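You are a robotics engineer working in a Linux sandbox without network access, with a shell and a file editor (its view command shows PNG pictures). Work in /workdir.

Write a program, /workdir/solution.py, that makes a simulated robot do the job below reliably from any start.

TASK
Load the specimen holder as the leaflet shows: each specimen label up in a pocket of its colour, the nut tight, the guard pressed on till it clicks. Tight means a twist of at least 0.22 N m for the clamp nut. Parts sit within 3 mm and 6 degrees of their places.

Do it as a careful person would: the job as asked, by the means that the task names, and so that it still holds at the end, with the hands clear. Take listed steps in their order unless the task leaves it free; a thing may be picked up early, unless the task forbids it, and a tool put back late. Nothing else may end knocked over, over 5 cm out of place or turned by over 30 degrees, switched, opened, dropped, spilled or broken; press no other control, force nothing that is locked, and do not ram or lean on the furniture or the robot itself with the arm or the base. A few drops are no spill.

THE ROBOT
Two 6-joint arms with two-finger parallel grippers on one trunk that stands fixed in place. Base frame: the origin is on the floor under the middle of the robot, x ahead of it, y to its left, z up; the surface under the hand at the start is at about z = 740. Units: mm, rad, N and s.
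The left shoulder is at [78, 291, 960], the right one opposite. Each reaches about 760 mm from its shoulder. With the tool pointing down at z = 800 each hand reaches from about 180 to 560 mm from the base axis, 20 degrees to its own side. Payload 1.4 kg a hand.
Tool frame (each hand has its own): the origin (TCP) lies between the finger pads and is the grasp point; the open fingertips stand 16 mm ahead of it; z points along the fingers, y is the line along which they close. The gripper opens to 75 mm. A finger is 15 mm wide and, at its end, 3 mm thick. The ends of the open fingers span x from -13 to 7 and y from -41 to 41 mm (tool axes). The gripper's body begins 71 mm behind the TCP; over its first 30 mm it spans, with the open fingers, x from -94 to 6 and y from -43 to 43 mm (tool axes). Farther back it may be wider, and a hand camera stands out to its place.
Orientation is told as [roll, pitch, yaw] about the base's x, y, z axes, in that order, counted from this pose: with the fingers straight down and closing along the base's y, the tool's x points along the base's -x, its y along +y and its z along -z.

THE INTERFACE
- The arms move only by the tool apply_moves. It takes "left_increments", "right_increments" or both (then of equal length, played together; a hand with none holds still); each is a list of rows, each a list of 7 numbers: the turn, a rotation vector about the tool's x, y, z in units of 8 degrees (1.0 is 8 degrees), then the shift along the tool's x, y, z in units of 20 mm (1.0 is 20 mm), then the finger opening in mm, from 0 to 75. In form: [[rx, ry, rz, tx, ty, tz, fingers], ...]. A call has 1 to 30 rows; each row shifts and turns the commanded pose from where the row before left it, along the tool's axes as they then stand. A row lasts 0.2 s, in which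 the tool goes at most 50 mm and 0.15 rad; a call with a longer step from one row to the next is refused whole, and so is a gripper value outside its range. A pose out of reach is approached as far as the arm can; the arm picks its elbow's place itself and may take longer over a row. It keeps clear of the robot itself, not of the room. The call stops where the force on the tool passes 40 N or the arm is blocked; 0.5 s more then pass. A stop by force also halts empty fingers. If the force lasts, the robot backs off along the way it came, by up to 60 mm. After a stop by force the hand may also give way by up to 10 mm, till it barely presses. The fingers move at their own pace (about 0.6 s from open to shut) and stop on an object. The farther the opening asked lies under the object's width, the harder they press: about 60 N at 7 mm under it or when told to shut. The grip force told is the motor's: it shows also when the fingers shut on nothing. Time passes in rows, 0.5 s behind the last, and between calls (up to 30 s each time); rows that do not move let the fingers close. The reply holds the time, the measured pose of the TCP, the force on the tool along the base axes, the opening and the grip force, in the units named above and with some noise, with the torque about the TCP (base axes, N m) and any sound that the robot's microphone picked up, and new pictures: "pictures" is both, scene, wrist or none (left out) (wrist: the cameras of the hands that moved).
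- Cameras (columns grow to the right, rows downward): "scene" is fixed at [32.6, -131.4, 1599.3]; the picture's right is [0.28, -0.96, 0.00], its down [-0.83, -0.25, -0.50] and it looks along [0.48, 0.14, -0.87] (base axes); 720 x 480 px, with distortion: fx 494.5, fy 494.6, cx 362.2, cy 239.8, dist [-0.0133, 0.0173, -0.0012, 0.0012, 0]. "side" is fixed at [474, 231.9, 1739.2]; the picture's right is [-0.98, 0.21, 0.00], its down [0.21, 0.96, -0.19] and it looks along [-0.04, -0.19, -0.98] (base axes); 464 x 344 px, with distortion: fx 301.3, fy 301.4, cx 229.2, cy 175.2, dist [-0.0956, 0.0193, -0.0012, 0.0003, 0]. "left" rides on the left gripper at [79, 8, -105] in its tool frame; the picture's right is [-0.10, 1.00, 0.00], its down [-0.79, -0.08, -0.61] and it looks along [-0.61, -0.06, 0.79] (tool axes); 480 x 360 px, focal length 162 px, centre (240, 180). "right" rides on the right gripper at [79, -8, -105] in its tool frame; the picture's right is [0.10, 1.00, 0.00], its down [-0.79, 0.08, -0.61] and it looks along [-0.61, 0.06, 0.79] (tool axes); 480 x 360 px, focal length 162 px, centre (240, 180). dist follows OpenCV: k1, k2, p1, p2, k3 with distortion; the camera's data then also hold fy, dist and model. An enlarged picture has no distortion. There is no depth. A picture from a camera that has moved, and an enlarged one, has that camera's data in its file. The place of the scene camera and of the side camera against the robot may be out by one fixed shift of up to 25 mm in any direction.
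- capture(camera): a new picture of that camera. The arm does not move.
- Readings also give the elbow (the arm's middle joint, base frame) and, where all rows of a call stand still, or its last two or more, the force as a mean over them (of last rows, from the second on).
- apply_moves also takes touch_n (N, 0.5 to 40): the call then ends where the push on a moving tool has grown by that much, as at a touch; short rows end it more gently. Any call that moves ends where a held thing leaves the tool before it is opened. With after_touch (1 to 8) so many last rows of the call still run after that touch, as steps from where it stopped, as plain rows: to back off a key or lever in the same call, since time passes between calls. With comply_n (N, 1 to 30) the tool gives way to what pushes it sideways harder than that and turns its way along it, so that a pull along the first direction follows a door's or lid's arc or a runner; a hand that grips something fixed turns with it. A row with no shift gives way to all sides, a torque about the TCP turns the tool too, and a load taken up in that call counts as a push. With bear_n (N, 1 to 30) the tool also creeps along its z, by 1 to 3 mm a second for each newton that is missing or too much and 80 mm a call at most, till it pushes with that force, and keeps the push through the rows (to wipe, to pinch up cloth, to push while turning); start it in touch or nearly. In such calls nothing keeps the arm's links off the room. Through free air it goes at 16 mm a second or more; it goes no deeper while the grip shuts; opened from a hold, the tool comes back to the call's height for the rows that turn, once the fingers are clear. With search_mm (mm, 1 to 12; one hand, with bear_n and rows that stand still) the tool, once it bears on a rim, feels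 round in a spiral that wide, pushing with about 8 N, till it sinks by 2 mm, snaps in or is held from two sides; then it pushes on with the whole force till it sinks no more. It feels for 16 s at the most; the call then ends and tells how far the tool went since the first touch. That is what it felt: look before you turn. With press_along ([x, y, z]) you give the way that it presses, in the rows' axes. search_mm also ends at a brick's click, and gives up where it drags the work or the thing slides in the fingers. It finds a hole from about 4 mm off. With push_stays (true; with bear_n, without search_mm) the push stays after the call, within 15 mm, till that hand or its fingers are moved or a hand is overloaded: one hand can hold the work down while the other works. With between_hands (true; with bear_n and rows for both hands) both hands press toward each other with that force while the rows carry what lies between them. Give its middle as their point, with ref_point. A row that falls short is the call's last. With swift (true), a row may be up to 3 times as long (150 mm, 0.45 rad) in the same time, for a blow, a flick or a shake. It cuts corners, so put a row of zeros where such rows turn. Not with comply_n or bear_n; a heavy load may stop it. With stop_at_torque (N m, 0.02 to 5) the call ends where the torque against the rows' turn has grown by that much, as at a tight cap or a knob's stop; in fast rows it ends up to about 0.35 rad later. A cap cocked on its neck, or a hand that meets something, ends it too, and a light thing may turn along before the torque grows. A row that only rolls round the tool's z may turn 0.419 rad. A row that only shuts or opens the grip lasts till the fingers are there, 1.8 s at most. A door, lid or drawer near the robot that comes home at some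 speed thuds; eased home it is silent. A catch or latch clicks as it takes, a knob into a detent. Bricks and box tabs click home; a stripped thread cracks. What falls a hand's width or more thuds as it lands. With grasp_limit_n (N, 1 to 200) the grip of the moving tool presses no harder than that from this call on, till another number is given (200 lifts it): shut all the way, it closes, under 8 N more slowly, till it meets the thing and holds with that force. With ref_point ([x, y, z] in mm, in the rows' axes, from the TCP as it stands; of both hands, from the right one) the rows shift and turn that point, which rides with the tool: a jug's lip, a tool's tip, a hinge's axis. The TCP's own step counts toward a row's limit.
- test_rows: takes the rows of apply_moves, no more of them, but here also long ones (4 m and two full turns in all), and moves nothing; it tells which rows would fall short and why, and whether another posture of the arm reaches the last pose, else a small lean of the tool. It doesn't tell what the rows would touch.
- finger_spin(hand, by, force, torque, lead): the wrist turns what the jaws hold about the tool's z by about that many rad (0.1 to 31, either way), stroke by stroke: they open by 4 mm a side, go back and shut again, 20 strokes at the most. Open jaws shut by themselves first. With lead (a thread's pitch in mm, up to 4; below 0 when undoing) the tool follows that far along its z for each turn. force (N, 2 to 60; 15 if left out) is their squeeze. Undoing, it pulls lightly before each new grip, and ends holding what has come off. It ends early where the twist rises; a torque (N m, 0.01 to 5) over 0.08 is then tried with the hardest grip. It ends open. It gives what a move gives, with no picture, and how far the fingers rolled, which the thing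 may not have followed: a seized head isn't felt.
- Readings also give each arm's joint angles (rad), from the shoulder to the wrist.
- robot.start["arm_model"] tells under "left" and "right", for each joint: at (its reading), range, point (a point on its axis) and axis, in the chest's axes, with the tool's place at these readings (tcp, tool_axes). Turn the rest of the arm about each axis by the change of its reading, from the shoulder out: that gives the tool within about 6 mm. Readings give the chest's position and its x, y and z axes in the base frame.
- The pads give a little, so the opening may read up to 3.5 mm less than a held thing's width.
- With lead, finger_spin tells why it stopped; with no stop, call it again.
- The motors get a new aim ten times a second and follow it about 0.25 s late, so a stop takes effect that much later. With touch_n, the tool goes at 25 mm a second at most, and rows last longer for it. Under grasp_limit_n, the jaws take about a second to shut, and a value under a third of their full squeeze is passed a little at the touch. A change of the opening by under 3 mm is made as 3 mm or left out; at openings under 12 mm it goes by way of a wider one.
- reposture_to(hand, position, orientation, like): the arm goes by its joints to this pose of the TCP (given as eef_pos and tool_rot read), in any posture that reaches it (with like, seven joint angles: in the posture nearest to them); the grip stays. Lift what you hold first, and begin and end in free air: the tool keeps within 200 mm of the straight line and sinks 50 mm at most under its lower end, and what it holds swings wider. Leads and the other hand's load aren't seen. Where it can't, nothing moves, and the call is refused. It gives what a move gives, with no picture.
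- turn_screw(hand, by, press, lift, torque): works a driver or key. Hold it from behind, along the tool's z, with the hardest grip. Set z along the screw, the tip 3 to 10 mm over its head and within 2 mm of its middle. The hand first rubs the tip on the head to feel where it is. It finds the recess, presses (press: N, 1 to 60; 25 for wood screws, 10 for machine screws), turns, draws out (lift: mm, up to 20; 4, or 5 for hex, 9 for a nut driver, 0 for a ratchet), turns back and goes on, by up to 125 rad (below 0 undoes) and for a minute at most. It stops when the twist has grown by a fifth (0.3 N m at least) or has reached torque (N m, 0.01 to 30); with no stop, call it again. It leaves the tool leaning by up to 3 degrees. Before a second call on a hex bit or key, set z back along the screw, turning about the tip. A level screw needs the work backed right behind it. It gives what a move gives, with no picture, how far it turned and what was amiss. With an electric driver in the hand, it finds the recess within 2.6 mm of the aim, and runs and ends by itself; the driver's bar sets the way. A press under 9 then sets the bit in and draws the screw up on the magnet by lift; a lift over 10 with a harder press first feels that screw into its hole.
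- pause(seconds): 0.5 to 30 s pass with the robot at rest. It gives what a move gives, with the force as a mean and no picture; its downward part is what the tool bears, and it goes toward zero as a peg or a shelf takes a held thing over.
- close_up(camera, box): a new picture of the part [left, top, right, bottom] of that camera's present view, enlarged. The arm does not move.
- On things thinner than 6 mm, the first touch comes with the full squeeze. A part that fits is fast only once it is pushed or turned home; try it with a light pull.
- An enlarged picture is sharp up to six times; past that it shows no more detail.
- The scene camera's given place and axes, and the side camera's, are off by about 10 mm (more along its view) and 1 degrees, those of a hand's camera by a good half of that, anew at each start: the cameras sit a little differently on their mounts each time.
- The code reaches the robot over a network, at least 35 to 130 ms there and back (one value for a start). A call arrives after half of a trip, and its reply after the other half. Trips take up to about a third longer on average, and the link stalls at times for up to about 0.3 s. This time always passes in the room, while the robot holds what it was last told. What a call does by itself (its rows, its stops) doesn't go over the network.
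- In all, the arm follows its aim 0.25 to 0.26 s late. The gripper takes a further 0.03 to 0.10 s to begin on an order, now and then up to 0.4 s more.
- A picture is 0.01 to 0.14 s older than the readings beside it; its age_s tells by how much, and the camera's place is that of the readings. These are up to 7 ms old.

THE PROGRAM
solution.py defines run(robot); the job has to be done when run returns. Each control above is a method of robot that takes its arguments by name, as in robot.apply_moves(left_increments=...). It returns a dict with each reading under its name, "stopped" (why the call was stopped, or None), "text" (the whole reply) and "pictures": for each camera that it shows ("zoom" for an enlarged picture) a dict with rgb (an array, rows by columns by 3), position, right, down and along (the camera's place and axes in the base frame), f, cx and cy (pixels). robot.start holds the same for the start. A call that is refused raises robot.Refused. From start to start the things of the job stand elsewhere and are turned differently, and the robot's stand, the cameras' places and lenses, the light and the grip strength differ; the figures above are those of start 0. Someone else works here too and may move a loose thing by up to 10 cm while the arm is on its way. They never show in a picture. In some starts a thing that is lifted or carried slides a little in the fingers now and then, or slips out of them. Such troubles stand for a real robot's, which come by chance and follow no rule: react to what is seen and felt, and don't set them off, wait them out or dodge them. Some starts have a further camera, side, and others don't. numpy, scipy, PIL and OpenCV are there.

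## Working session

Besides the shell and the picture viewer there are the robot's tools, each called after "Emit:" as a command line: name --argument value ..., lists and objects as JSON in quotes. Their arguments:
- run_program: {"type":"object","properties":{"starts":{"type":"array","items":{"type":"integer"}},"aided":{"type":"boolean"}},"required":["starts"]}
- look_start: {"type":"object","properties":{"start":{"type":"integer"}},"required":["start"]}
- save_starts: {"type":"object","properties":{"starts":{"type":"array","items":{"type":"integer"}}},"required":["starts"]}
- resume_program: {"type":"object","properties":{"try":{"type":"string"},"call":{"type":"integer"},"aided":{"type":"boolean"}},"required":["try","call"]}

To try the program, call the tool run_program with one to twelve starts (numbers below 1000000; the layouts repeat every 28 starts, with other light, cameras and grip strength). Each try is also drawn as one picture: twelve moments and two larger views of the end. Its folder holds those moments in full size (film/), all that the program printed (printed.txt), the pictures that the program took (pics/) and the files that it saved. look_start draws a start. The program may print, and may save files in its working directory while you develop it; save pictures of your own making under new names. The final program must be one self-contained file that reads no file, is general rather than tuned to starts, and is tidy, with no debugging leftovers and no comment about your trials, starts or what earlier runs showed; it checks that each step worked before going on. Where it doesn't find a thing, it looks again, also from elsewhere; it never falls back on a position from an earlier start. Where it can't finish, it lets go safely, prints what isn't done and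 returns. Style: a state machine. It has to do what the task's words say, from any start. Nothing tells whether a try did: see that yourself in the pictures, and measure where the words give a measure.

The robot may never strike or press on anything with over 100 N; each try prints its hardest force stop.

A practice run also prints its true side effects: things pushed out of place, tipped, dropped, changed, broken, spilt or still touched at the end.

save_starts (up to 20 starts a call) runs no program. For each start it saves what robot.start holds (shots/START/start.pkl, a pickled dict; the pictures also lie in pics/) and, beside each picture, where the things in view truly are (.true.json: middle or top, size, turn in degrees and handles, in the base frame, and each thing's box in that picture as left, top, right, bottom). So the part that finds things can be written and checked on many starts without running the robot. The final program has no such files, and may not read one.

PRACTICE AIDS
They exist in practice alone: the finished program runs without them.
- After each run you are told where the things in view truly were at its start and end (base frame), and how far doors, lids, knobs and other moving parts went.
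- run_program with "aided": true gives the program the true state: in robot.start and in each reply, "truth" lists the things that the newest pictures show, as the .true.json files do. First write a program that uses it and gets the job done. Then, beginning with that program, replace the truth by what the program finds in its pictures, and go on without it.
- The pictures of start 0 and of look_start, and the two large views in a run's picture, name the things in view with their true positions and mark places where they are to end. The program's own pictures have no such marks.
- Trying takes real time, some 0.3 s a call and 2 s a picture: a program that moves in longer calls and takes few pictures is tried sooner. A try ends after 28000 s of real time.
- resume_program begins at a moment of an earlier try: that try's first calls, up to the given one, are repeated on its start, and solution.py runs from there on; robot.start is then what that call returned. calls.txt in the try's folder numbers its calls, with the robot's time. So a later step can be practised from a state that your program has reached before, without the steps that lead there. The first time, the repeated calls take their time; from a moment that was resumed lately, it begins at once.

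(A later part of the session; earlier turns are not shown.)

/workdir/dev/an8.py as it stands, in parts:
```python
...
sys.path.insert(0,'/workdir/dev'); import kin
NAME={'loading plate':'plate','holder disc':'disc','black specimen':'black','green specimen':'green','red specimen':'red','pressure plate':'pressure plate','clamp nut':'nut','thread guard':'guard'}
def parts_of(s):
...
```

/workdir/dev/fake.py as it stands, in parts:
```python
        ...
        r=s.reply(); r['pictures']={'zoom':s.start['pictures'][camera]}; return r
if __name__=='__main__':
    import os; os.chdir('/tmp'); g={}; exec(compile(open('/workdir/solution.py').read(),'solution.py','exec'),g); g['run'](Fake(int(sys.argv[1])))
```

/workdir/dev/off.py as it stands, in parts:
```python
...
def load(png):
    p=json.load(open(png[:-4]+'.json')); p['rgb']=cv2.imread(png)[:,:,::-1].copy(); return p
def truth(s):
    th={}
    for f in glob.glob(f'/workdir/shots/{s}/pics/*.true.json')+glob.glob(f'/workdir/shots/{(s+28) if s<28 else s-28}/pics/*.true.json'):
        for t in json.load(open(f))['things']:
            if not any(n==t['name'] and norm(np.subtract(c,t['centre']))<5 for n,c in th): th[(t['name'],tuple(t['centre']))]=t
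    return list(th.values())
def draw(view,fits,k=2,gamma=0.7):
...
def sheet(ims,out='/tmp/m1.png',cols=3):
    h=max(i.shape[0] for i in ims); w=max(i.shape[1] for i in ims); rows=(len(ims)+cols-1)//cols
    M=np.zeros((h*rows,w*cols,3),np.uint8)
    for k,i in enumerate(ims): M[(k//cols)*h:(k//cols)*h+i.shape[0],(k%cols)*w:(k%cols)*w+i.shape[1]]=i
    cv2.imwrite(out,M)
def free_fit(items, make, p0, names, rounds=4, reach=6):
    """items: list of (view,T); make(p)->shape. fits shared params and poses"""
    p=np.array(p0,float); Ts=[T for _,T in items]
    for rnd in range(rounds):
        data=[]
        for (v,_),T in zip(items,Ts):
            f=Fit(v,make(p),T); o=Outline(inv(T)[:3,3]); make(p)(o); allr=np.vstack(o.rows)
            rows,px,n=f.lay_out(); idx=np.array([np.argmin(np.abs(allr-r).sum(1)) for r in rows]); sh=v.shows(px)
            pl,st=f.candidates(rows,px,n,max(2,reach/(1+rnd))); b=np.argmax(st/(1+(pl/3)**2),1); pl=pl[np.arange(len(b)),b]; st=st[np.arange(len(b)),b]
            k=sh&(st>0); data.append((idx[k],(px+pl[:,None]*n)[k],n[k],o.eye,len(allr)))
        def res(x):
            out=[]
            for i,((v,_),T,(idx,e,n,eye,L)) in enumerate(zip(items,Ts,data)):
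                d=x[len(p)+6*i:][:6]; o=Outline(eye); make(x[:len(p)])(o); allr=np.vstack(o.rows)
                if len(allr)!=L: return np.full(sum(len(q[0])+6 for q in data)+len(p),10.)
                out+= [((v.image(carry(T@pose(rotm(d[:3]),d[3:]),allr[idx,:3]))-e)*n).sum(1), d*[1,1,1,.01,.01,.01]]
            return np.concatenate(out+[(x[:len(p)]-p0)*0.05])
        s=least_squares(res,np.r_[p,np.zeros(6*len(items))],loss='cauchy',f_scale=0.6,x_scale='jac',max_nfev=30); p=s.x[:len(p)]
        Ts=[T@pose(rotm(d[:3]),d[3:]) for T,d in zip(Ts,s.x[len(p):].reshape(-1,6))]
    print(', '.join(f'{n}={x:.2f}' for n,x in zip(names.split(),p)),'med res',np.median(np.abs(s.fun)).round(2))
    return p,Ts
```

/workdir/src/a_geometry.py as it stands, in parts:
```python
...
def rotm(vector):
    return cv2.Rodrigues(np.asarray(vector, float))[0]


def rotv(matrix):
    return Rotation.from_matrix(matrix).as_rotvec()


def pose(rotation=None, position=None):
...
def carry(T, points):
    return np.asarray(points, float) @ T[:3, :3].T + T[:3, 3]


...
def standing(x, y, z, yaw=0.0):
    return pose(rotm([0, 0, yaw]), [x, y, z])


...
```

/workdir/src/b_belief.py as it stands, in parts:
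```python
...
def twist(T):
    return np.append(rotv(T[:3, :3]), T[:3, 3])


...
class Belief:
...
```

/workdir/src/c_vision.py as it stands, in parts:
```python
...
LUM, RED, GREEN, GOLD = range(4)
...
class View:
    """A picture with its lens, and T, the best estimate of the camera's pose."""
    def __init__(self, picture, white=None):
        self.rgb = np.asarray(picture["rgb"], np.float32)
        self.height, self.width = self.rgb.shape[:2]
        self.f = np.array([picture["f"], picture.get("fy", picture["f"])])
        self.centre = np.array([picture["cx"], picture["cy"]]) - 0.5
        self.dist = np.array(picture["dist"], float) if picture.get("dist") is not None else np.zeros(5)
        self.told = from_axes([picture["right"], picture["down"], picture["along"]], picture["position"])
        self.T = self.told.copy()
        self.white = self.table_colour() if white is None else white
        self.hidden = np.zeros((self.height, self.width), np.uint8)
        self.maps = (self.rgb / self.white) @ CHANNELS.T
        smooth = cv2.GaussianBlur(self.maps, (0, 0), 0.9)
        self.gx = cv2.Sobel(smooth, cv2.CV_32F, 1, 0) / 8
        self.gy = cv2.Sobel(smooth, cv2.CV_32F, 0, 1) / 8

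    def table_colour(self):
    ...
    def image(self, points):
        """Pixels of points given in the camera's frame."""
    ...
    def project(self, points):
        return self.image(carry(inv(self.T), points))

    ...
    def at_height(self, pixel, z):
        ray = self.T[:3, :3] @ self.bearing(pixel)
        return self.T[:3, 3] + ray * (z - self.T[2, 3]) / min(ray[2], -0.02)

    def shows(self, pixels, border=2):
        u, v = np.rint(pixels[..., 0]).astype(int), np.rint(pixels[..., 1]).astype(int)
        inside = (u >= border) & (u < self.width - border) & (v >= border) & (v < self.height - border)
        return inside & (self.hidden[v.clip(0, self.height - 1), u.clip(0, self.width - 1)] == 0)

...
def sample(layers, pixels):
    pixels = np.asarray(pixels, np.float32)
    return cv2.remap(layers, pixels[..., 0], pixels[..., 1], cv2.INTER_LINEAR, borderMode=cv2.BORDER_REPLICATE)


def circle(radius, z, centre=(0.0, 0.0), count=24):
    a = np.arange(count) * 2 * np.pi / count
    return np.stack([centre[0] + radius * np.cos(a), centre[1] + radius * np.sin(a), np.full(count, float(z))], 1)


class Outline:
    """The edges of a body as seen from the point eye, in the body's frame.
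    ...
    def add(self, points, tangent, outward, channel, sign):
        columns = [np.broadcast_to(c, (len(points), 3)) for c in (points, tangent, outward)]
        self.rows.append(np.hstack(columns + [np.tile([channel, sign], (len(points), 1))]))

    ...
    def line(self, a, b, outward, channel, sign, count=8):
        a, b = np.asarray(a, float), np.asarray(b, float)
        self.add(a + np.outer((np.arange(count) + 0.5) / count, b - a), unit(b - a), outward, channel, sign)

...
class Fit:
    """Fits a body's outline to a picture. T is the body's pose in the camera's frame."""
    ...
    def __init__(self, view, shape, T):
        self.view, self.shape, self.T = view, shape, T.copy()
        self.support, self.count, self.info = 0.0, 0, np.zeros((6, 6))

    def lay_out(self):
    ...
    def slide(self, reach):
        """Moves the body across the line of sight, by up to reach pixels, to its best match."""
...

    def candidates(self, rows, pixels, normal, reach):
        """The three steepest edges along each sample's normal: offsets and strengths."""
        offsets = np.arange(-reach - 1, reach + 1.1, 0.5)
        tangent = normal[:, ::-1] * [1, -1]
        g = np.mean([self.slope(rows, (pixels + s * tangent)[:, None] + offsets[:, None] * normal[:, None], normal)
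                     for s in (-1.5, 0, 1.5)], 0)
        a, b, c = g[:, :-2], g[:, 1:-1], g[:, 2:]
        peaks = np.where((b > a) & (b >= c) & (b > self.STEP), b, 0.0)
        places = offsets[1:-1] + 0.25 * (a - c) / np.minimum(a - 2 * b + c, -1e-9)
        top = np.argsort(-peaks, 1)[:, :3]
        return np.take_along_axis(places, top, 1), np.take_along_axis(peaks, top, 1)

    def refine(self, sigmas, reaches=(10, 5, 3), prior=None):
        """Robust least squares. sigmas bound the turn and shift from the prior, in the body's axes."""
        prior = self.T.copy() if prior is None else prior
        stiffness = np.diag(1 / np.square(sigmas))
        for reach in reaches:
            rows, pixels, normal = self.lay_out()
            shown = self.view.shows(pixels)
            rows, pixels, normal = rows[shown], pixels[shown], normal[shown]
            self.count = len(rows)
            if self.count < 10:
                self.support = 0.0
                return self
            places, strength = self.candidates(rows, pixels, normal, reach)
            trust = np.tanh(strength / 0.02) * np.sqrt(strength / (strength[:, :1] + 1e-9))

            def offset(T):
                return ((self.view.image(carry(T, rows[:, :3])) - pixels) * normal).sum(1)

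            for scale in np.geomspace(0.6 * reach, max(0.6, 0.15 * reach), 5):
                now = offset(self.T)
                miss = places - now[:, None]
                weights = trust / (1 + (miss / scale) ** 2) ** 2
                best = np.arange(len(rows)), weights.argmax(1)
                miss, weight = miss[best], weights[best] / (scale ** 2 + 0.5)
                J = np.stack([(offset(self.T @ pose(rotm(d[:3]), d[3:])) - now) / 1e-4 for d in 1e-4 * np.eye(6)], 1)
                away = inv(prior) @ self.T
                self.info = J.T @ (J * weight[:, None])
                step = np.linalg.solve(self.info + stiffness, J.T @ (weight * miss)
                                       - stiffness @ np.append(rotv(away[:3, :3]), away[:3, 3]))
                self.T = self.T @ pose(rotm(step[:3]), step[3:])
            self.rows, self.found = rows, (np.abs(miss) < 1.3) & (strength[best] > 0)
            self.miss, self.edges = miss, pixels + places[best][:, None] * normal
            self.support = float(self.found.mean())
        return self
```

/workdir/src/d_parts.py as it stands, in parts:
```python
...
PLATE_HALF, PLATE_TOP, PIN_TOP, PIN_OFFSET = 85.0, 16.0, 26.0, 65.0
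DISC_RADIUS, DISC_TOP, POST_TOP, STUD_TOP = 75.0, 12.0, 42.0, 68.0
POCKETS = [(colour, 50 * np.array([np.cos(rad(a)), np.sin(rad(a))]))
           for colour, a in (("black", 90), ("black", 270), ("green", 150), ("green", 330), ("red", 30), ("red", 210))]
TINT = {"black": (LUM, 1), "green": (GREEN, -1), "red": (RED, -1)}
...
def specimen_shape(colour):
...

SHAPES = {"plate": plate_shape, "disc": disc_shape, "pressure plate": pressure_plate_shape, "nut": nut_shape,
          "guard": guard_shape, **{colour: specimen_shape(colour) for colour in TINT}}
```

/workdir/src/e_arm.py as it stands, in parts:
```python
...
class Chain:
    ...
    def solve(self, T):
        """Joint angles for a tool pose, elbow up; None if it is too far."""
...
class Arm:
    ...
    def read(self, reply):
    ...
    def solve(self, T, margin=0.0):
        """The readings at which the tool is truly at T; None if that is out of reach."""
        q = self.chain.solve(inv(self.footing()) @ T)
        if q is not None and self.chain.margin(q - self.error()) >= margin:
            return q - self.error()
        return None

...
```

View /tmp/m1.png

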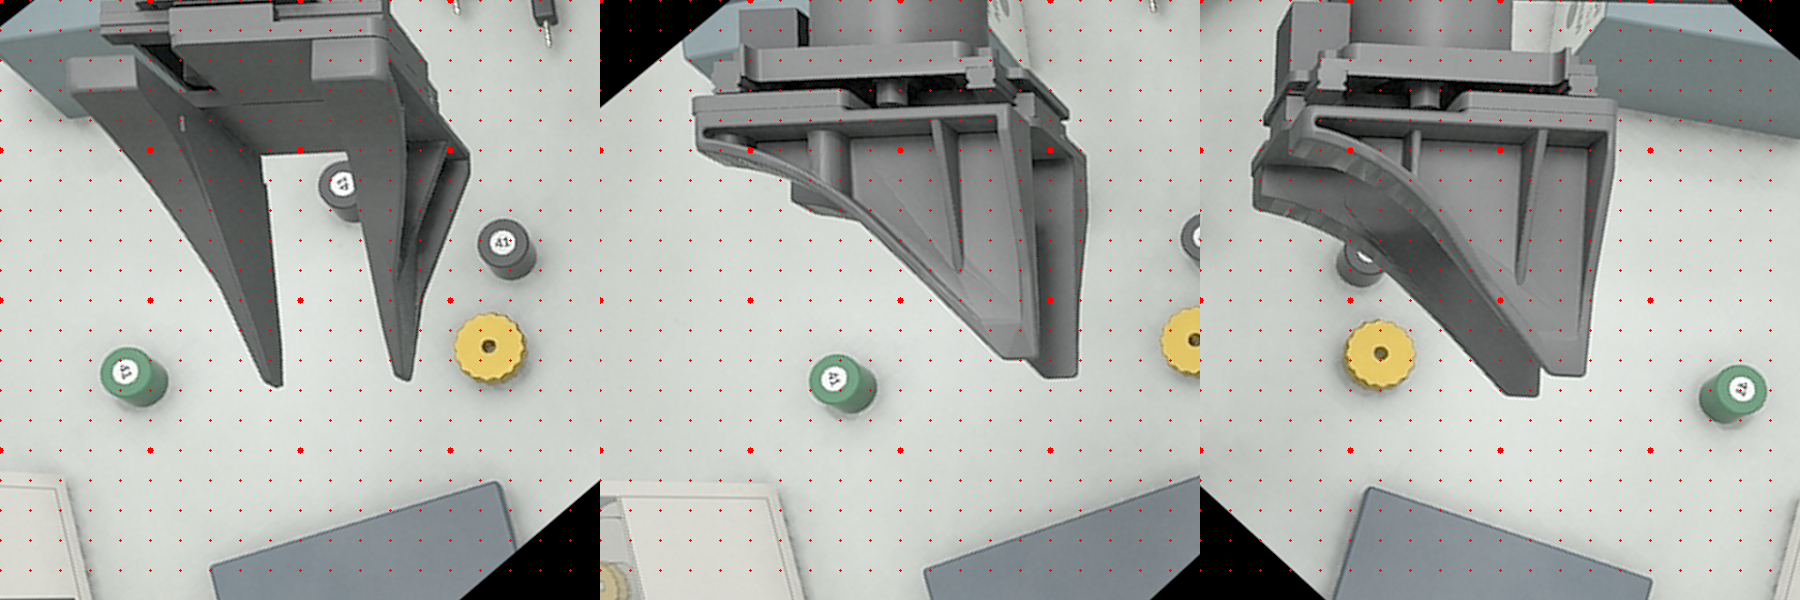

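```bash
cd /workdir; cat > /tmp/t7.py <<'EOF'
exec(open('/workdir/dev/off.py').read())
def make(p,g=37.5):
    xf,xe,ze,t0,t1,z1,t2,dz=p
    def shape(o):
        for s in(-1,1):
            Y=np.array([1,s,1.])
            o.line(Y*[7,g+0.5,16+0*dz],Y*[7,g+t0-0.5,16],[0,0,1],LUM,1,3)
            o.line(Y*[6,g,16],Y*[xf+1,g,16],[0,-s,0],LUM,1,6)
            o.line(Y*[xf-1,g,15],Y*[xe,g,ze],[0,-s,0],LUM,1,20)
            o.line(Y*[7,g+t0,15],Y*[6,g+t1,z1],[0,s,0],LUM,1,10)
            o.line(Y*[6,g+t1+1,z1-2],Y*[5,g+t2,-35],[0,s,0],LUM,1,14)
    return shape
p0=[-4,-40,-23,3,10,-6,26,0]
items=[];ims=[];Ms=[]
for s in(0,3,7,9,10,11):
    S=pickle.load(open(f'/workdir/shots/{s}/start.pkl','rb'))
    for h,f in(('left','002'),('right','004')):
        v=View(load(f'/workdir/runs/009_start{s}/pics/{f}_zoom.png')); B=Belief(); a=Arm(type('R',(),{'start':S}),h,B)
        M=inv(a.told)@View(S['pictures'][h]).told
        fit=Fit(v,make(p0),inv(M)).slide(45).refine([.015]*3+[5]*3,(16,10,6,3)); items.append((v,fit.T)); Ms.append(M)
        print(s,h,round(fit.support,2),end='; ')
p,Ts=free_fit(items,make,np.array(p0,float),'xf xe ze t0 t1 z1 t2 dz',rounds=3)
D=[]
for (v,_),T,M in zip(items,Ts,Ms):
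    fit=Fit(v,make(p),inv(M)).slide(45).refine([.012]*3+[5]*3,(16,10,6,3,2),prior=inv(M)); d=twist(inv(M)@inv(fit.T)); D.append(np.r_[np.degrees(d[:3]),d[3:],fit.support]); ims.append(draw(v,[fit],1))
print(np.array(D)); print(np.mean(D,0)); sheet(ims[:6])
EOF
timeout 300 python /tmp/t7.py
```

```text
0 left 0.38; 0 right 0.65; 3 left 0.47; 3 right 0.53; 7 left 0.46; 7 right 0.39; 9 left 0.44; 9 right 0.46; 10 left 0.34; 10 right 0.52; 11 left 0.52; 11 right 0.47; xf=-6.78, xe=16.37, ze=42.23, t0=2.95, t1=7.26, z1=-14.79, t2=15.42, dz=0.00 med res 0.13
[[  0.09  -0.01  -0.03   0.9    1.86  -1.93   0.3 ]
 [  0.26  -0.03  -0.56   4.62   8.71   9.9    0.35]
 [  0.44  -0.35  -0.5   -5.43   4.96  -2.6    0.42]
 [  0.39   0.4    0.82  -5.02  -3.81   2.48   0.39]
 [  0.59  -0.5   -0.76   0.17  -0.12   4.94   0.39]
 [  0.12  -0.     0.    -2.12  -0.04   2.3    0.33]
 [  0.08  -0.03   0.24   0.56  -0.55 -11.75   0.37]
 [  0.41  -0.25  -0.46  -2.03   7.81   0.35   0.34]
 [  0.04  -0.06  -0.27   5.15   3.39  -4.18   0.36]
 [  0.29  -0.1   -0.37   0.2   -0.31   2.29   0.34]
 [  0.26  -0.14  -0.29  -0.1    0.64   2.61   0.4 ]
 [  0.22   0.03   0.12  -4.56   2.55  -3.58   0.39]]
[ 0.26 -0.09 -0.17 -0.64  2.09  0.07  0.36]
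```

View /tmp/m1.png

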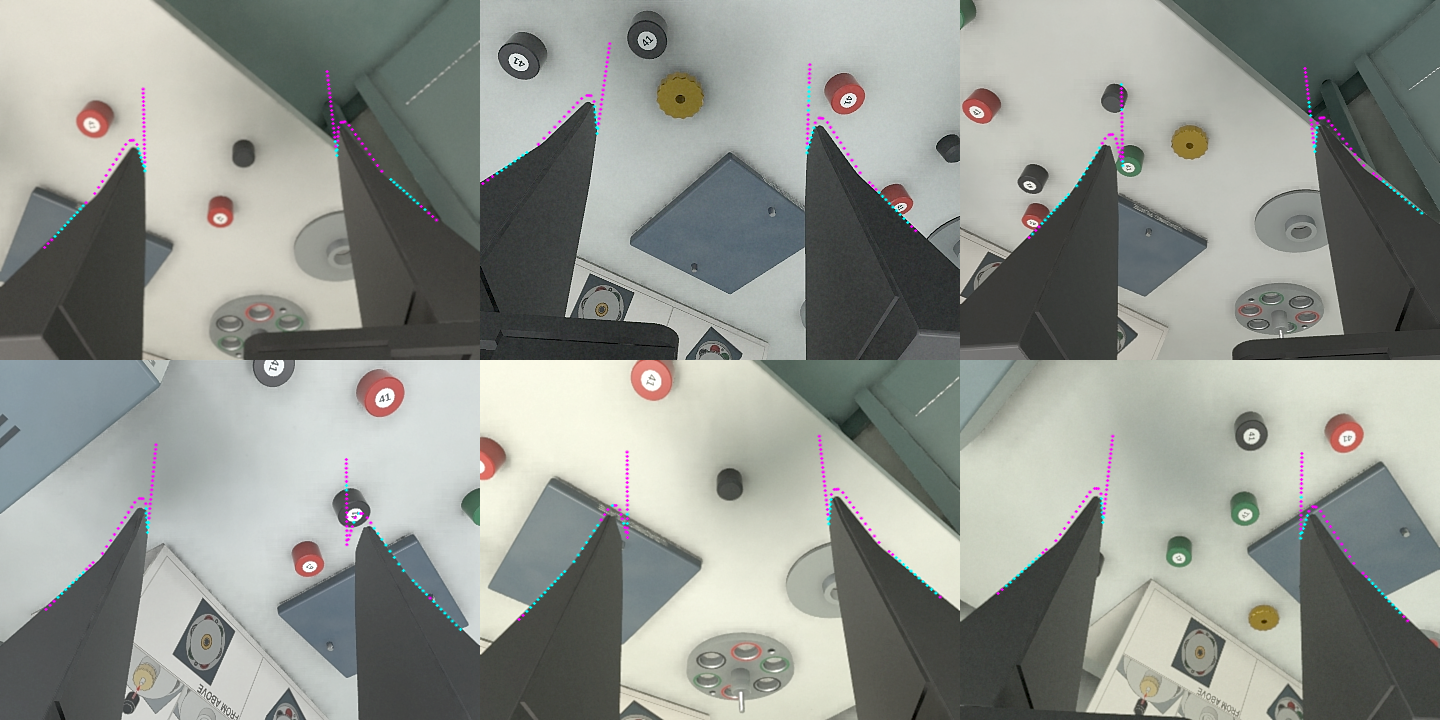

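```bash
cd /workdir; python - <<'EOF'
s=open('/tmp/t7.py').read()
a=s.index('def make'); b=s.index('items=[]')
s=s[:a]+'''def make(p,g=37.5):
    xf,xe,t0,t1,t2,t3=p
    def shape(o):
        for s in(-1,1):
            Y=np.array([1,s,1.])
            o.line(Y*[7,g+0.6,16],Y*[7,g+2.2,16],[0,0,1],LUM,1,4)
            o.line(Y*[5,g,16],Y*[-2,g,16],[0,-s,0],LUM,1,6)
            o.line(Y*[xf,g,13],Y*[xe,g,-20],[0,-s,0],LUM,1,20)
            o.line(Y*[7,g+t0,14],Y*[6.5,g+t1,-6],[0,s,0],LUM,1,12)
            o.line(Y*[6,g+t2,-16],Y*[5.5,g+t3,-36],[0,s,0],LUM,1,12)
    return shape
p0=[-7,-38,3,6.5,10,20]
'''+s[b:]
s=s.replace("'xf xe ze t0 t1 z1 t2 dz',rounds=3","'xf xe t0 t1 t2 t3',rounds=4,reach=10")
open('/tmp/t7.py','w').write(s)
EOF
timeout 300 python /tmp/t7.py
```

```text
0 left 0.75; 0 right 0.69; 3 left 0.75; 3 right 0.7; 7 left 0.74; 7 right 0.73; 9 left 0.69; 9 right 0.76; 10 left 0.78; 10 right 0.72; 11 left 0.69; 11 right 0.74; xf=-10.51, xe=-42.77, t0=3.18, t1=3.96, t2=4.27, t3=8.65 med res 0.15
[[ 0.11 -0.02 -0.16  0.6  -1.33  0.85  0.34]
 [ 0.24 -0.02  0.55  4.16  5.58  8.58  0.37]
 [ 0.14 -0.05  0.13 -5.15 -0.02  3.71  0.29]
 [ 0.27  0.16 -0.11 -4.73  1.41  1.6   0.32]
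 [ 0.07  0.07  0.99 -0.78 -3.85  7.58  0.35]
 [ 0.16  0.04  0.05 -1.85 -2.98  4.79  0.31]
 [ 0.09 -0.03 -0.37 -0.34 -4.56 -6.78  0.32]
 [ 0.11 -0.11  0.66 -1.52  5.26  4.11  0.35]
 [ 0.24  0.04  0.94  5.07  1.04 -2.14  0.36]
 [ 0.13 -0.13  0.    1.8  -4.69  8.5   0.35]
 [ 0.15  0.18  0.    0.12  2.63  7.04  0.38]
 [ 0.16 -0.06 -0.24 -4.41 -0.98 -0.88  0.33]]
[ 0.15  0.    0.2  -0.58 -0.21  3.08  0.34]
```

View /tmp/m1.png

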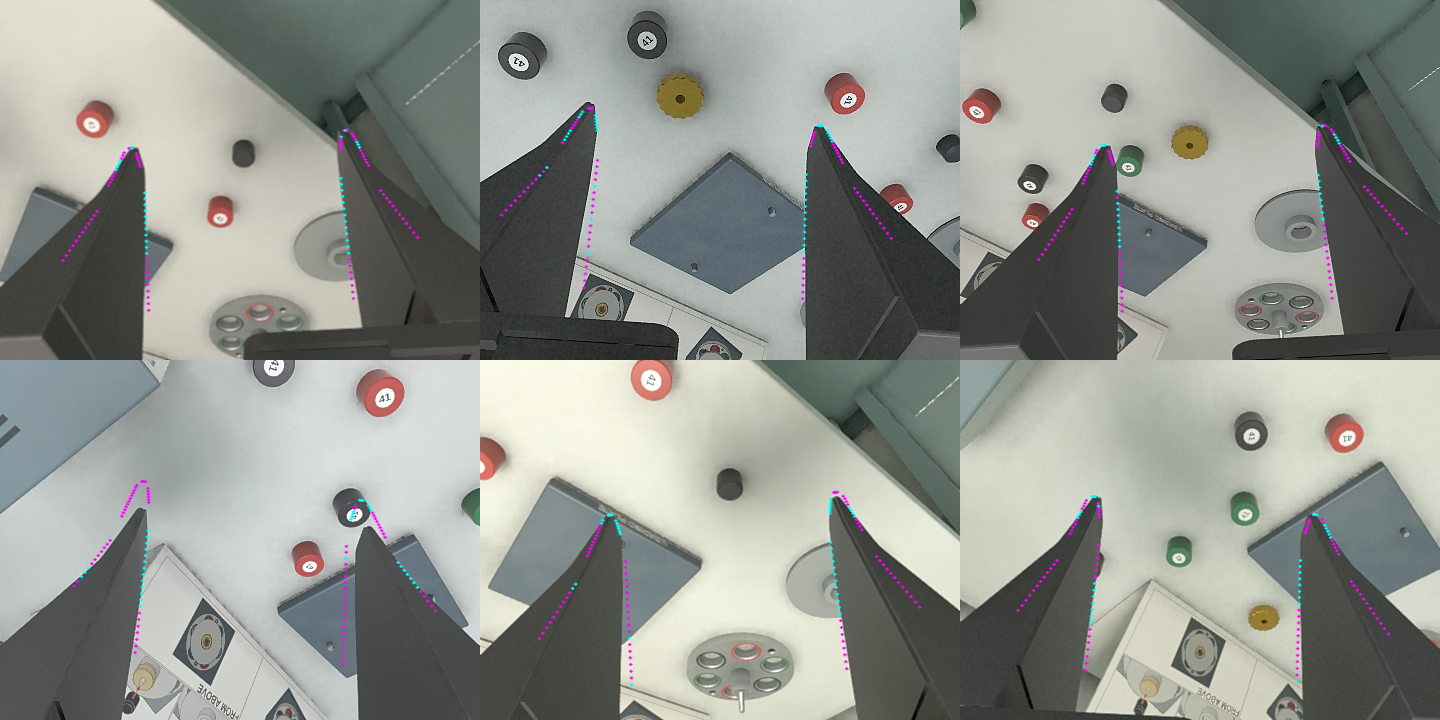

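```bash
cd /workdir; python - <<'EOF'
s=open('/tmp/t7.py').read()
a=s.index("p,Ts=free_fit"); b=s.index('D=[]')
s=s[:a]+'''
p=np.array(p0,float); Ts=[T for _,T in items]
for reach in (10,6,4,3):
    data=[]
    for (v,_),T in zip(items,Ts):
        f=Fit(v,make(p),T); rows,px,n=f.lay_out(); pl,st=f.candidates(rows,px,n,reach); k=st[:,0]>0.015
        data.append((k,(px+pl[:,:1]*n)[k],n[k]))
    def res(x):
        o=Outline(np.array([79,0,-105.])); make(x[:6])(o); P=np.vstack(o.rows)[:,:3]; out=[]
        for i,((v,_),T,M,(k,e,n)) in enumerate(zip(items,Ts,Ms,data)):
            d=x[6+6*i:][:6]; T2=T@pose(rotm(d[:3]),d[3:]); r=((v.image(carry(T2,P[k]))-e)*n).sum(1)
            out+=[np.sign(r)*np.sqrt(np.log1p((r/0.8)**2))*0.5, twist(inv(M)@inv(T2))/[.01,.01,.01,5,5,5]]
        return np.concatenate(out)
    x=np.r_[p,np.zeros(72)]
    for it in range(8):
        r=res(x); J=np.stack([(res(x+1e-5*e)-r)/1e-5 for e in np.eye(78)],1); x-=0.5*np.linalg.lstsq(J,r,rcond=None)[0]
    p=x[:6]; Ts=[T@pose(rotm(d[:3]),d[3:]) for T,d in zip(Ts,x[6:].reshape(-1,6))]; print(p)
'''+s[b:]
open('/tmp/t7.py','w').write(s)
EOF
timeout 300 python /tmp/t7.py
```

```text
0 left 0.75; 0 right 0.69; 3 left 0.75; 3 right 0.7; 7 left 0.74; 7 right 0.73; 9 left 0.69; 9 right 0.76; 10 left 0.78; 10 right 0.72; 11 left 0.69; 11 right 0.74; [ -8.26 -31.32   3.04   6.96  10.69  19.56]
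[ -8.11 -32.11   3.04   6.98  10.68  19.56]
[ -8.09 -32.14   3.03   6.98  10.68  19.56]
[ -8.09 -32.12   3.03   6.99  10.68  19.56]
[[  0.4   -0.47  -0.19   1.74   0.03  -3.48   0.91]
 [  0.4    0.22  -0.74   4.33   6.89   8.34   1.  ]
 [ -0.09  -0.17   0.18  -4.99  -0.17   0.42   1.  ]
 [  0.04   0.29  -0.06  -5.78  -8.76   6.79   0.96]
 [ -0.25  -0.57  -0.19   1.07  -5.33   7.17   0.96]
 [  0.11   0.47   0.12  -3.1   -2.65   0.59   0.93]
 [  0.3   -1.06   0.46   3.14  -2.62 -13.85   0.95]
 [  0.25   0.16  -0.47  -2.86   5.3   -1.46   0.96]
 [  0.25  -0.59  -0.46   6.34   1.24  -6.14   0.88]
 [  0.26   0.89   0.28  -1.03  -3.89   4.02   0.92]
 [ -0.38  -0.17   0.25   0.55  -4.32   4.55   0.92]
 [  0.08   0.17   0.35  -4.71  -0.23  -5.39   0.94]]
[ 0.11 -0.07 -0.04 -0.44 -1.21  0.13  0.94]
```

View /tmp/m1.png

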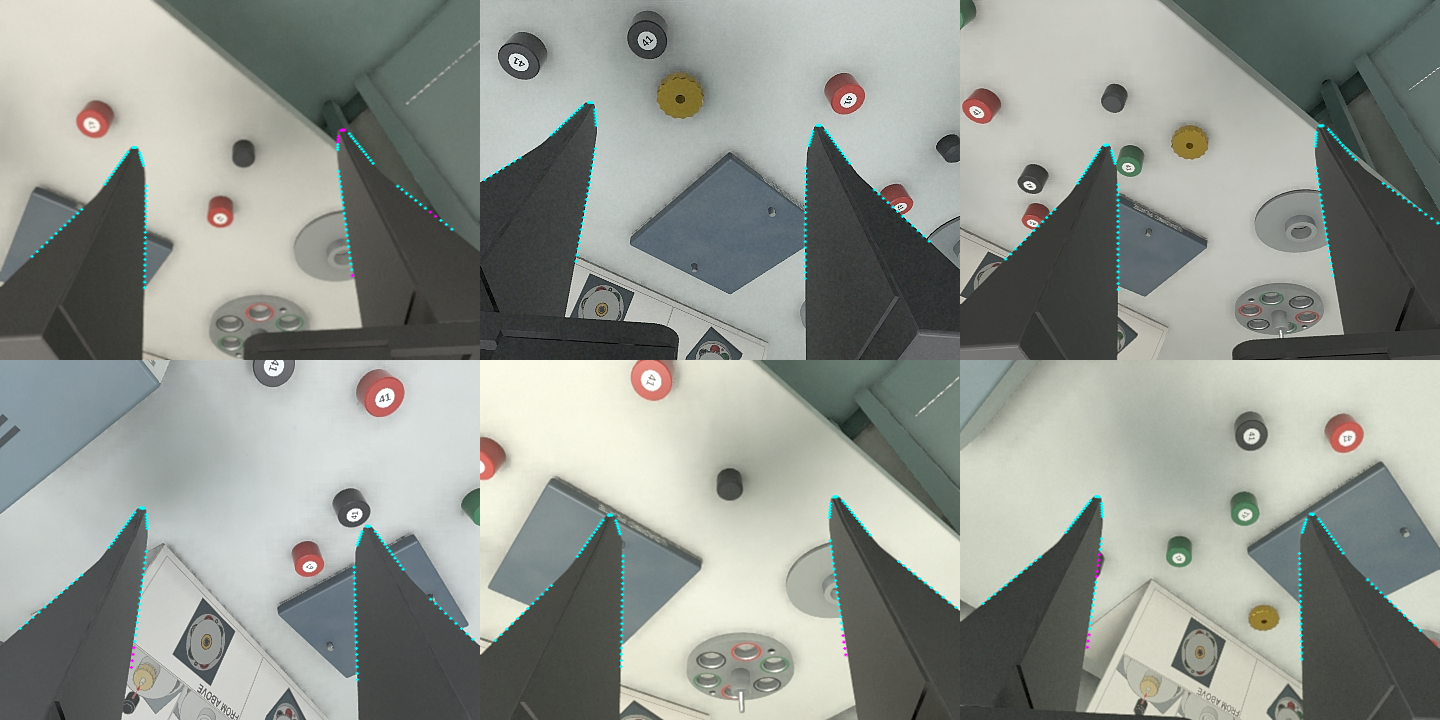

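```bash
cd /workdir; python - <<'EOF'
s=open('src/c_vision.py').read()
s=s.replace('''        smooth = cv2.GaussianBlur(self.maps, (0, 0), 0.9)
        self.gx = cv2.Sobel(smooth, cv2.CV_32F, 1, 0) / 8
        self.gy = cv2.Sobel(smooth, cv2.CV_32F, 0, 1) / 8
''','''        self.smooth = cv2.GaussianBlur(self.maps, (0, 0), 0.9)
        self.gx = cv2.Sobel(self.smooth, cv2.CV_32F, 1, 0) / 8
        self.gy = cv2.Sobel(self.smooth, cv2.CV_32F, 0, 1) / 8
''')
s=s.replace('''    def refine(self, sigmas, reaches=(10, 5, 3), prior=None):
        """Robust least squares. sigmas bound the turn and shift from the prior, in the body's axes."""
        prior = self.T.copy() if prior is None else prior
        stiffness = np.diag(1 / np.square(sigmas))
''','''    def refine(self, doubt, reaches=(10, 5, 3), prior=None):
        """Robust least squares. doubt is the covariance of the turn and shift from the prior, in the body's axes."""
        prior = self.T.copy() if prior is None else prior
        stiffness = np.linalg.inv(doubt)
''')
s=s.replace('''            self.count = len(rows)
''','''            self.count, self.share = len(rows), shown.mean()
''')
s=s.replace('''                away = inv(prior) @ self.T
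                self.info = J.T @ (J * weight[:, None])
                step = np.linalg.solve(self.info + stiffness, J.T @ (weight * miss)
                                       - stiffness @ np.append(rotv(away[:3, :3]), away[:3, 3]))
                self.T = self.T @ pose(rotm(step[:3]), step[3:])
''','''                self.info, pull = J.T @ (J * weight[:, None]), J.T @ (weight * miss)
                step = np.linalg.solve(self.info + stiffness, pull - stiffness @ twist(inv(prior) @ self.T))
                self.T, self.pull = self.T @ pose(rotm(step[:3]), step[3:]), pull - self.info @ step
''')
s=s.replace('''                J = np.stack([(offset(self.T @ pose(rotm(d[:3]), d[3:])) - now) / 1e-4 for d in 1e-4 * np.eye(6)], 1)
''','')
s=s.replace('''            for scale in np.geomspace''','''            J = np.stack([offset(self.T @ pose(rotm(d[:3]), d[3:])) / 1e-4 for d in 1e-4 * np.eye(6)], 1)
            for scale in np.geomspace''')
s=s.replace("self.support, self.count, self.info = 0.0, 0, np.zeros((6, 6))","self.support, self.share, self.count, self.info = 0.0, 0.0, 0, np.zeros((6, 6))")
s=s.replace('''    def candidates(self, rows''','''    def match(self):
        """How well the outline lies on edges where it stands, from 0 to 1."""
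        rows, pixels, normal = self.lay_out()
        return np.tanh(self.slope(rows, pixels[:, None], normal).clip(0) / 0.025).mean()

    def spin(self, yaws):
        """Turns the body about its z to the best match among these yaws."""
        poses = [self.T @ standing(0, 0, 0, yaw) for yaw in yaws]
        self.T = max(poses, key=lambda T: Fit(self.view, self.shape, T).match())
        return self

    def colour(self, points):
        """The median of each channel at those of the body's points that are in view."""
        pixels = self.view.image(carry(self.T, points))
        pixels = pixels[self.view.shows(pixels)]
        return np.median(sample(self.view.maps, pixels[None])[0], 0) if len(pixels) else np.full(4, np.nan)

    def candidates(self, rows''')
open('src/c_vision.py','w').write(s)
s=open('src/d_parts.py').read()
a=s.index('SHAPES = {')
s=s[:a]+'''def fingers_shape(opening):
    """The fingers' silhouette in the hand's camera, in the tool's frame."""
    g = opening / 2
    edges = [((7, g + 0.6, 16), (7, g + 2.2, 16), UP, 4), ((5, g, 16), (-2, g, 16), (0, -1, 0), 6),
             ((-8.1, g, 13), (-32.1, g, -20), (0, -1, 0), 20), ((7, g + 3, 14), (6.5, g + 7, -6), (0, 1, 0), 12),
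             ((6, g + 10.7, -16), (5.5, g + 19.6, -36), (0, 1, 0), 12)]

    def shape(o):
        for mirror in (np.array([1, 1, 1]), np.array([1, -1, 1])):
            for a, b, outward, count in edges:
                o.line(mirror * a, mirror * b, mirror * outward, LUM, 1, count)
    return shape


class Kind:
    """solids: upright cylinders (radius, low, high); width: what the fingers span; tips: their height on the part."""

    def __init__(self, shape, solids, width=None, tips=None, weight=0.0, number=1):
        self.shape, self.solids, self.width, self.tips, self.weight, self.number = shape, solids, width, tips, weight, number
        self.radius, self.height = solids[0][0], solids[-1][2]


KINDS = {
    "plate": Kind(plate_shape, [(PLATE_HALF, 0, PLATE_TOP)]),
    "disc": Kind(disc_shape, [(DISC_RADIUS, 0, DISC_TOP), (13, DISC_TOP, POST_TOP), (4, POST_TOP, STUD_TOP)], 26, 24, 4.0),
    "pressure plate": Kind(pressure_plate_shape, [(60, 0, 6), (20, 6, 19)], 40, 9, 2.0),
    "nut": Kind(nut_shape, [(21, 0, 14)], 41, 3, 1.0),
    "guard": Kind(guard_shape, [(12, 0, 21)], 24, 7),
    **{colour: Kind(specimen_shape(colour), [(15, 0, 24)], 30, 11, number=2) for colour in TINT}}


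'''
open('src/d_parts.py','w').write(s)
EOF
cat > src/f_spot.py <<'EOF'
# ----------------------------------------------------------------------------
# Finding parts anywhere in a picture
# ----------------------------------------------------------------------------

TABLE = 740.0
GRID = 2.5
GROUND = np.stack(np.meshgrid(np.arange(100, 950, GRID), np.arange(-650, 780, GRID), indexing="ij"), -1)


def looks_right(name, fit):
    """Whether a fitted outline has enough edges under it and the colours of such a part."""
    if fit.support < {"disc": 0.5, "pressure plate": 0.6, "nut": 0.45}.get(name, 0.6):
        return False
    if name in TINT:
        label, top = fit.colour(circle(5.5, 24)), fit.colour(circle(11.5, 24))
        tinted = {"red": top[RED] > 0.12, "green": top[GREEN] > 0.06 and top[RED] < 0,
                  "black": abs(top[RED]) < 0.06 and top[GREEN] < 0.06}[name]
        return tinted and label[LUM] > 1.15 * top[LUM] + 0.02
    if name == "guard":
        middle, rim = fit.colour(circle(4, 21)), fit.colour(circle(10, 19))
        return max(middle[LUM], rim[LUM]) < 0.7 and middle[LUM] < 1.3 * rim[LUM] + 0.08 and abs(middle[RED]) < 0.06
    if name == "nut":
        top = fit.colour(circle(13, 14))
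        return top[GOLD] > 0.12 and top[GOLD] > top[RED]
    if name == "plate":
        top = fit.colour(np.array([[x, y, PLATE_TOP] for x in (-74, -64, 64, 74) for y in (-74, -64, 64, 74)]))
        return top[LUM] < 0.75 and top[GOLD] < -0.02
    if name == "disc":
        rings = {c: fit.colour(np.vstack([circle(18.7, DISC_TOP, p) for k, p in POCKETS if k == c])) for c in TINT}
        return not rings["red"][RED] < rings["green"][RED] + 0.06
    return abs(fit.colour(circle(40, 6))[GOLD]) < 0.12


def blobs(view):
    """Names and pixels of coloured or dark patches that have about the size of a small part."""
    red, green, blue = np.moveaxis(cv2.GaussianBlur(view.rgb / view.white, (0, 0), 0.8), 2, 0)
    level = view.smooth[..., LUM].copy()
    around = cv2.morphologyEx(level, cv2.MORPH_CLOSE, np.ones((int(0.3 * view.f[0]) | 1,) * 2, np.uint8))
    warm = red - blue > 0.2 * red + 0.03
    yellow = green - blue > 0.4 * (red - blue)
    masks = [(["red"], warm & ~yellow), (["nut"], warm & yellow), (["green"], (green - red > 0.2 * green + 0.02) & (green > 1.08 * blue)),
             (["black", "guard"], ~warm & (level < 0.7 * around)), (["black", "guard"], ~warm & (level < 0.45 * around))]
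    for names, mask in masks:
        mask = cv2.morphologyEx((mask & (view.hidden == 0)).astype(np.uint8), cv2.MORPH_OPEN, np.ones((2, 2), np.uint8))
        for contour in cv2.findContours(mask, cv2.RETR_LIST, cv2.CHAIN_APPROX_SIMPLE)[0]:
            moments = cv2.moments(cv2.convexHull(contour))
            if moments["m00"] < 12 or cv2.contourArea(contour, True) > 0:
                continue
            pixel = np.array([moments["m10"], moments["m01"]]) / moments["m00"]
            for name in names:
                kind = KINDS[name]
                place = view.at_height(pixel, TABLE + kind.height / 2)[:2]
                hull = np.vstack([circle(kind.radius, TABLE + z, place) for z in (0, kind.height)])
                area = cv2.contourArea(cv2.convexHull(view.project(hull).astype(np.float32)))
                if 0.3 * area < moments["m00"] < 2.2 * area:
                    yield name, place, 0.0


def peaks(score, floor, number):
    score = score.copy()
    for _ in range(number):
        i, j = np.unravel_index(score.argmax(), score.shape)
        if score[i, j] < floor:
            return
        yield i, j
        score[max(i - 12, 0):i + 13, max(j - 12, 0):j + 13] = 0


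def outlines(view):
    """Names, places and yaws at which the table, seen from above, shows the rim of a large part."""
    points = carry(inv(view.T), np.dstack([GROUND, np.full(GROUND.shape[:2], TABLE + 10)]))
    pixels = view.image(points)
    shown = cv2.erode((view.shows(pixels) & (points[..., 2] > 30)).astype(np.uint8), np.ones((3, 3), np.uint8))
    level = cv2.GaussianBlur(sample(view.smooth[..., LUM].copy(), pixels), (0, 0), 0.8)
    slope = (cv2.Sobel(level, cv2.CV_32F, 0, 1) + 1j * cv2.Sobel(level, cv2.CV_32F, 1, 0)) / 8 * shown
    way = slope / (np.abs(slope) + 1e-6)

    def correlate(field, places, ways):
        kernel = np.zeros((105, 105), np.complex64)
        np.add.at(kernel, tuple(np.rint([places.real / GRID + 52, places.imag / GRID + 52]).astype(int)), ways / len(ways))
        return sum(cv2.filter2D(part(field).astype(np.float32), -1, cv2.GaussianBlur(part(kernel), (0, 0), 0.8),
                                borderType=cv2.BORDER_CONSTANT) for part in (np.real, np.imag))

    ring = np.exp(2j * np.pi * np.arange(180) / 180)
    for name in ("disc", "pressure plate"):
        score = correlate(way ** 2 * np.tanh(np.abs(slope) / 0.008), KINDS[name].radius * ring, ring ** 2)
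        for i, j in peaks(score, 0.2, 4):
            yield name, GROUND[i, j], 0.0
    normals = np.repeat(1j ** np.arange(4), 60)
    square = normals * (PLATE_HALF + 1j * np.tile(np.linspace(-80, 80, 60), 4))
    yaws = rad(np.arange(0, 90, 6))
    field = way * np.tanh(np.abs(slope) / 0.03)
    scores = np.array([correlate(field, square * np.exp(1j * yaw), normals * np.exp(1j * yaw)) for yaw in yaws])
    for i, j in peaks(scores.max(0), 0.25, 3):
        yield "plate", GROUND[i, j], yaws[scores[:, i, j].argmax()]


def spot(view, tilt, names):
    """The parts that stand on the table in a picture whose tilt is known that well: (name, fit), best first."""
    found = []
    for name, place, yaw in [*blobs(view), *(outlines(view) if {"plate", "disc", "pressure plate"} & set(names) else [])]:
        T = inv(view.T) @ standing(*place, TABLE, yaw)
        distance, kind = norm(T[:3, 3]), KINDS[name]
        size = view.f[0] * kind.radius / distance
        if name not in names or view.T[2, 3] - TABLE < 0.3 * distance or size < 3.5:
            continue
        fit = Fit(view, plate_outline if name == "plate" else kind.shape, T)
        rise = 2 + tilt * norm(view.T[:2, 3] - place)
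        doubt = np.diag([tilt, tilt, 0.1, 12, 12, rise]) ** 2
        if name == "disc":
            fit.spin(rad(np.arange(0, 180, 7.5))).slide(0.1 * size)
        elif name != "plate":
            fit.slide(0.1 * size + 3)
        fit.refine(doubt, (0.06 * size + 3, 3, 2))
        if fit.share > 0.55 and looks_right(name, fit):
            found.append((name, fit))
    kept = []
    for name, fit in sorted(found, key=lambda f: -f[1].support - 0.3 * (f[0] != "guard")):
        if all(norm(view.image(fit.T[:3, 3]) - view.image(other.T[:3, 3])) * fit.T[2, 3] / view.f[0] > 20 for _, other in kept):
            kept.append((name, fit))
    return kept


EOF
cat > dev/spot_eval.py <<'EOF'
exec(open('/workdir/dev/off.py').read())
from collections import Counter
from multiprocessing import Pool
cv2.setNumThreads(1)
NAME={'loading plate':'plate','holder disc':'disc','black specimen':'black','green specimen':'green','red specimen':'red','pressure plate':'pressure plate','clamp nut':'nut','thread guard':'guard'}
def one(a):
    s,cam=a; f=f'/workdir/shots/{s}/pics/000_{cam}.png'
    v=View(load(f)); t0=time.process_time(); got=spot(v,0.025,list(KINDS)); dt=time.process_time()-t0
    th=[t for t in json.load(open(f[:-4]+'.true.json'))['things'] if t['name'] in NAME and 'box' in t]
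    allt=[t for t in truth(s%28) if t['name'] in NAME]
    out=[]; used=set()
    for n,fit in got:
        P=(v.T@fit.T)[:3,3]; m=[t for t in allt if NAME[t['name']]==n and norm(P[:2]-t['centre'][:2])<60]
        px=v.image(fit.T[:3,3])
        if m: t=min(m,key=lambda t:norm(P[:2]-t['centre'][:2])); used.add(tuple(t['centre'])); out.append(('ok',n,f,px,fit.support))
        else: out.append(('false',n,f,px,fit.support))
    for t in th:
        if tuple(t['centre']) not in used: b=t['box']; out.append(('miss',NAME[t['name']],f,np.array([b[0]+b[2],b[1]+b[3]])/2,0))
    return out,dt
if __name__=='__main__':
    jobs=[(s,c) for s in list(range(20))+list(range(28,48)) for c in('scene','side')]
    R=Pool(2).map(one,jobs); E=[e for o,_ in R for e in o]; print('time',np.mean([d for _,d in R]))
    C=Counter((e[1],e[0]) for e in E)
    for k in KINDS: print(k,[C[k,w] for w in('ok','miss','false')],'support ok p5',np.percentile([e[4] for e in E if e[:2]==('ok',k)] or [0],5).round(2))
    ims=[]
    for e in sorted([e for e in E if e[0]!='ok'],key=lambda e:e[:2]):
        big=e[1] in('plate','disc','pressure plate'); w=110 if big else 44
        im=cv2.resize(cv2.getRectSubPix(cv2.imread(e[2]),(w,w),tuple(map(float,e[3]))),(88,88)); cv2.putText(im,f'{e[0][0]} {e[1][:5]}',(1,10),0,0.4,(0,255,255) if e[0]=='miss' else (0,0,255)); cv2.putText(im,e[2].split('/')[3]+e[2][-7:-4]+f' {e[4]:.1f}',(1,85),0,0.35,(255,0,255)); ims.append(im)
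    sheet(ims[:160],cols=16)
EOF
time timeout 550 python dev/spot_eval.py
```

```text
time 1.3400247791625
plate [82, 4, 16] support ok p5 0.64
disc [68, 12, 0] support ok p5 0.56
pressure plate [48, 32, 29] support ok p5 0.69
nut [68, 8, 6] support ok p5 0.66
guard [52, 25, 220] support ok p5 1.0
black [136, 19, 176] support ok p5 1.0
green [73, 83, 2] support ok p5 0.81
red [125, 20, 2] support ok p5 0.77/workdir/src/c_vision.py:214: RuntimeWarning: Mean of empty slice.
  self.count, self.share = len(rows), shown.mean()
numpy/_core/_methods.py:144: RuntimeWarning: invalid value encountered in scalar divide
  ret = ret.dtype.type(ret / rcount)

real	1m1.214s
user	1m53.743s
sys	0m1.555s
```

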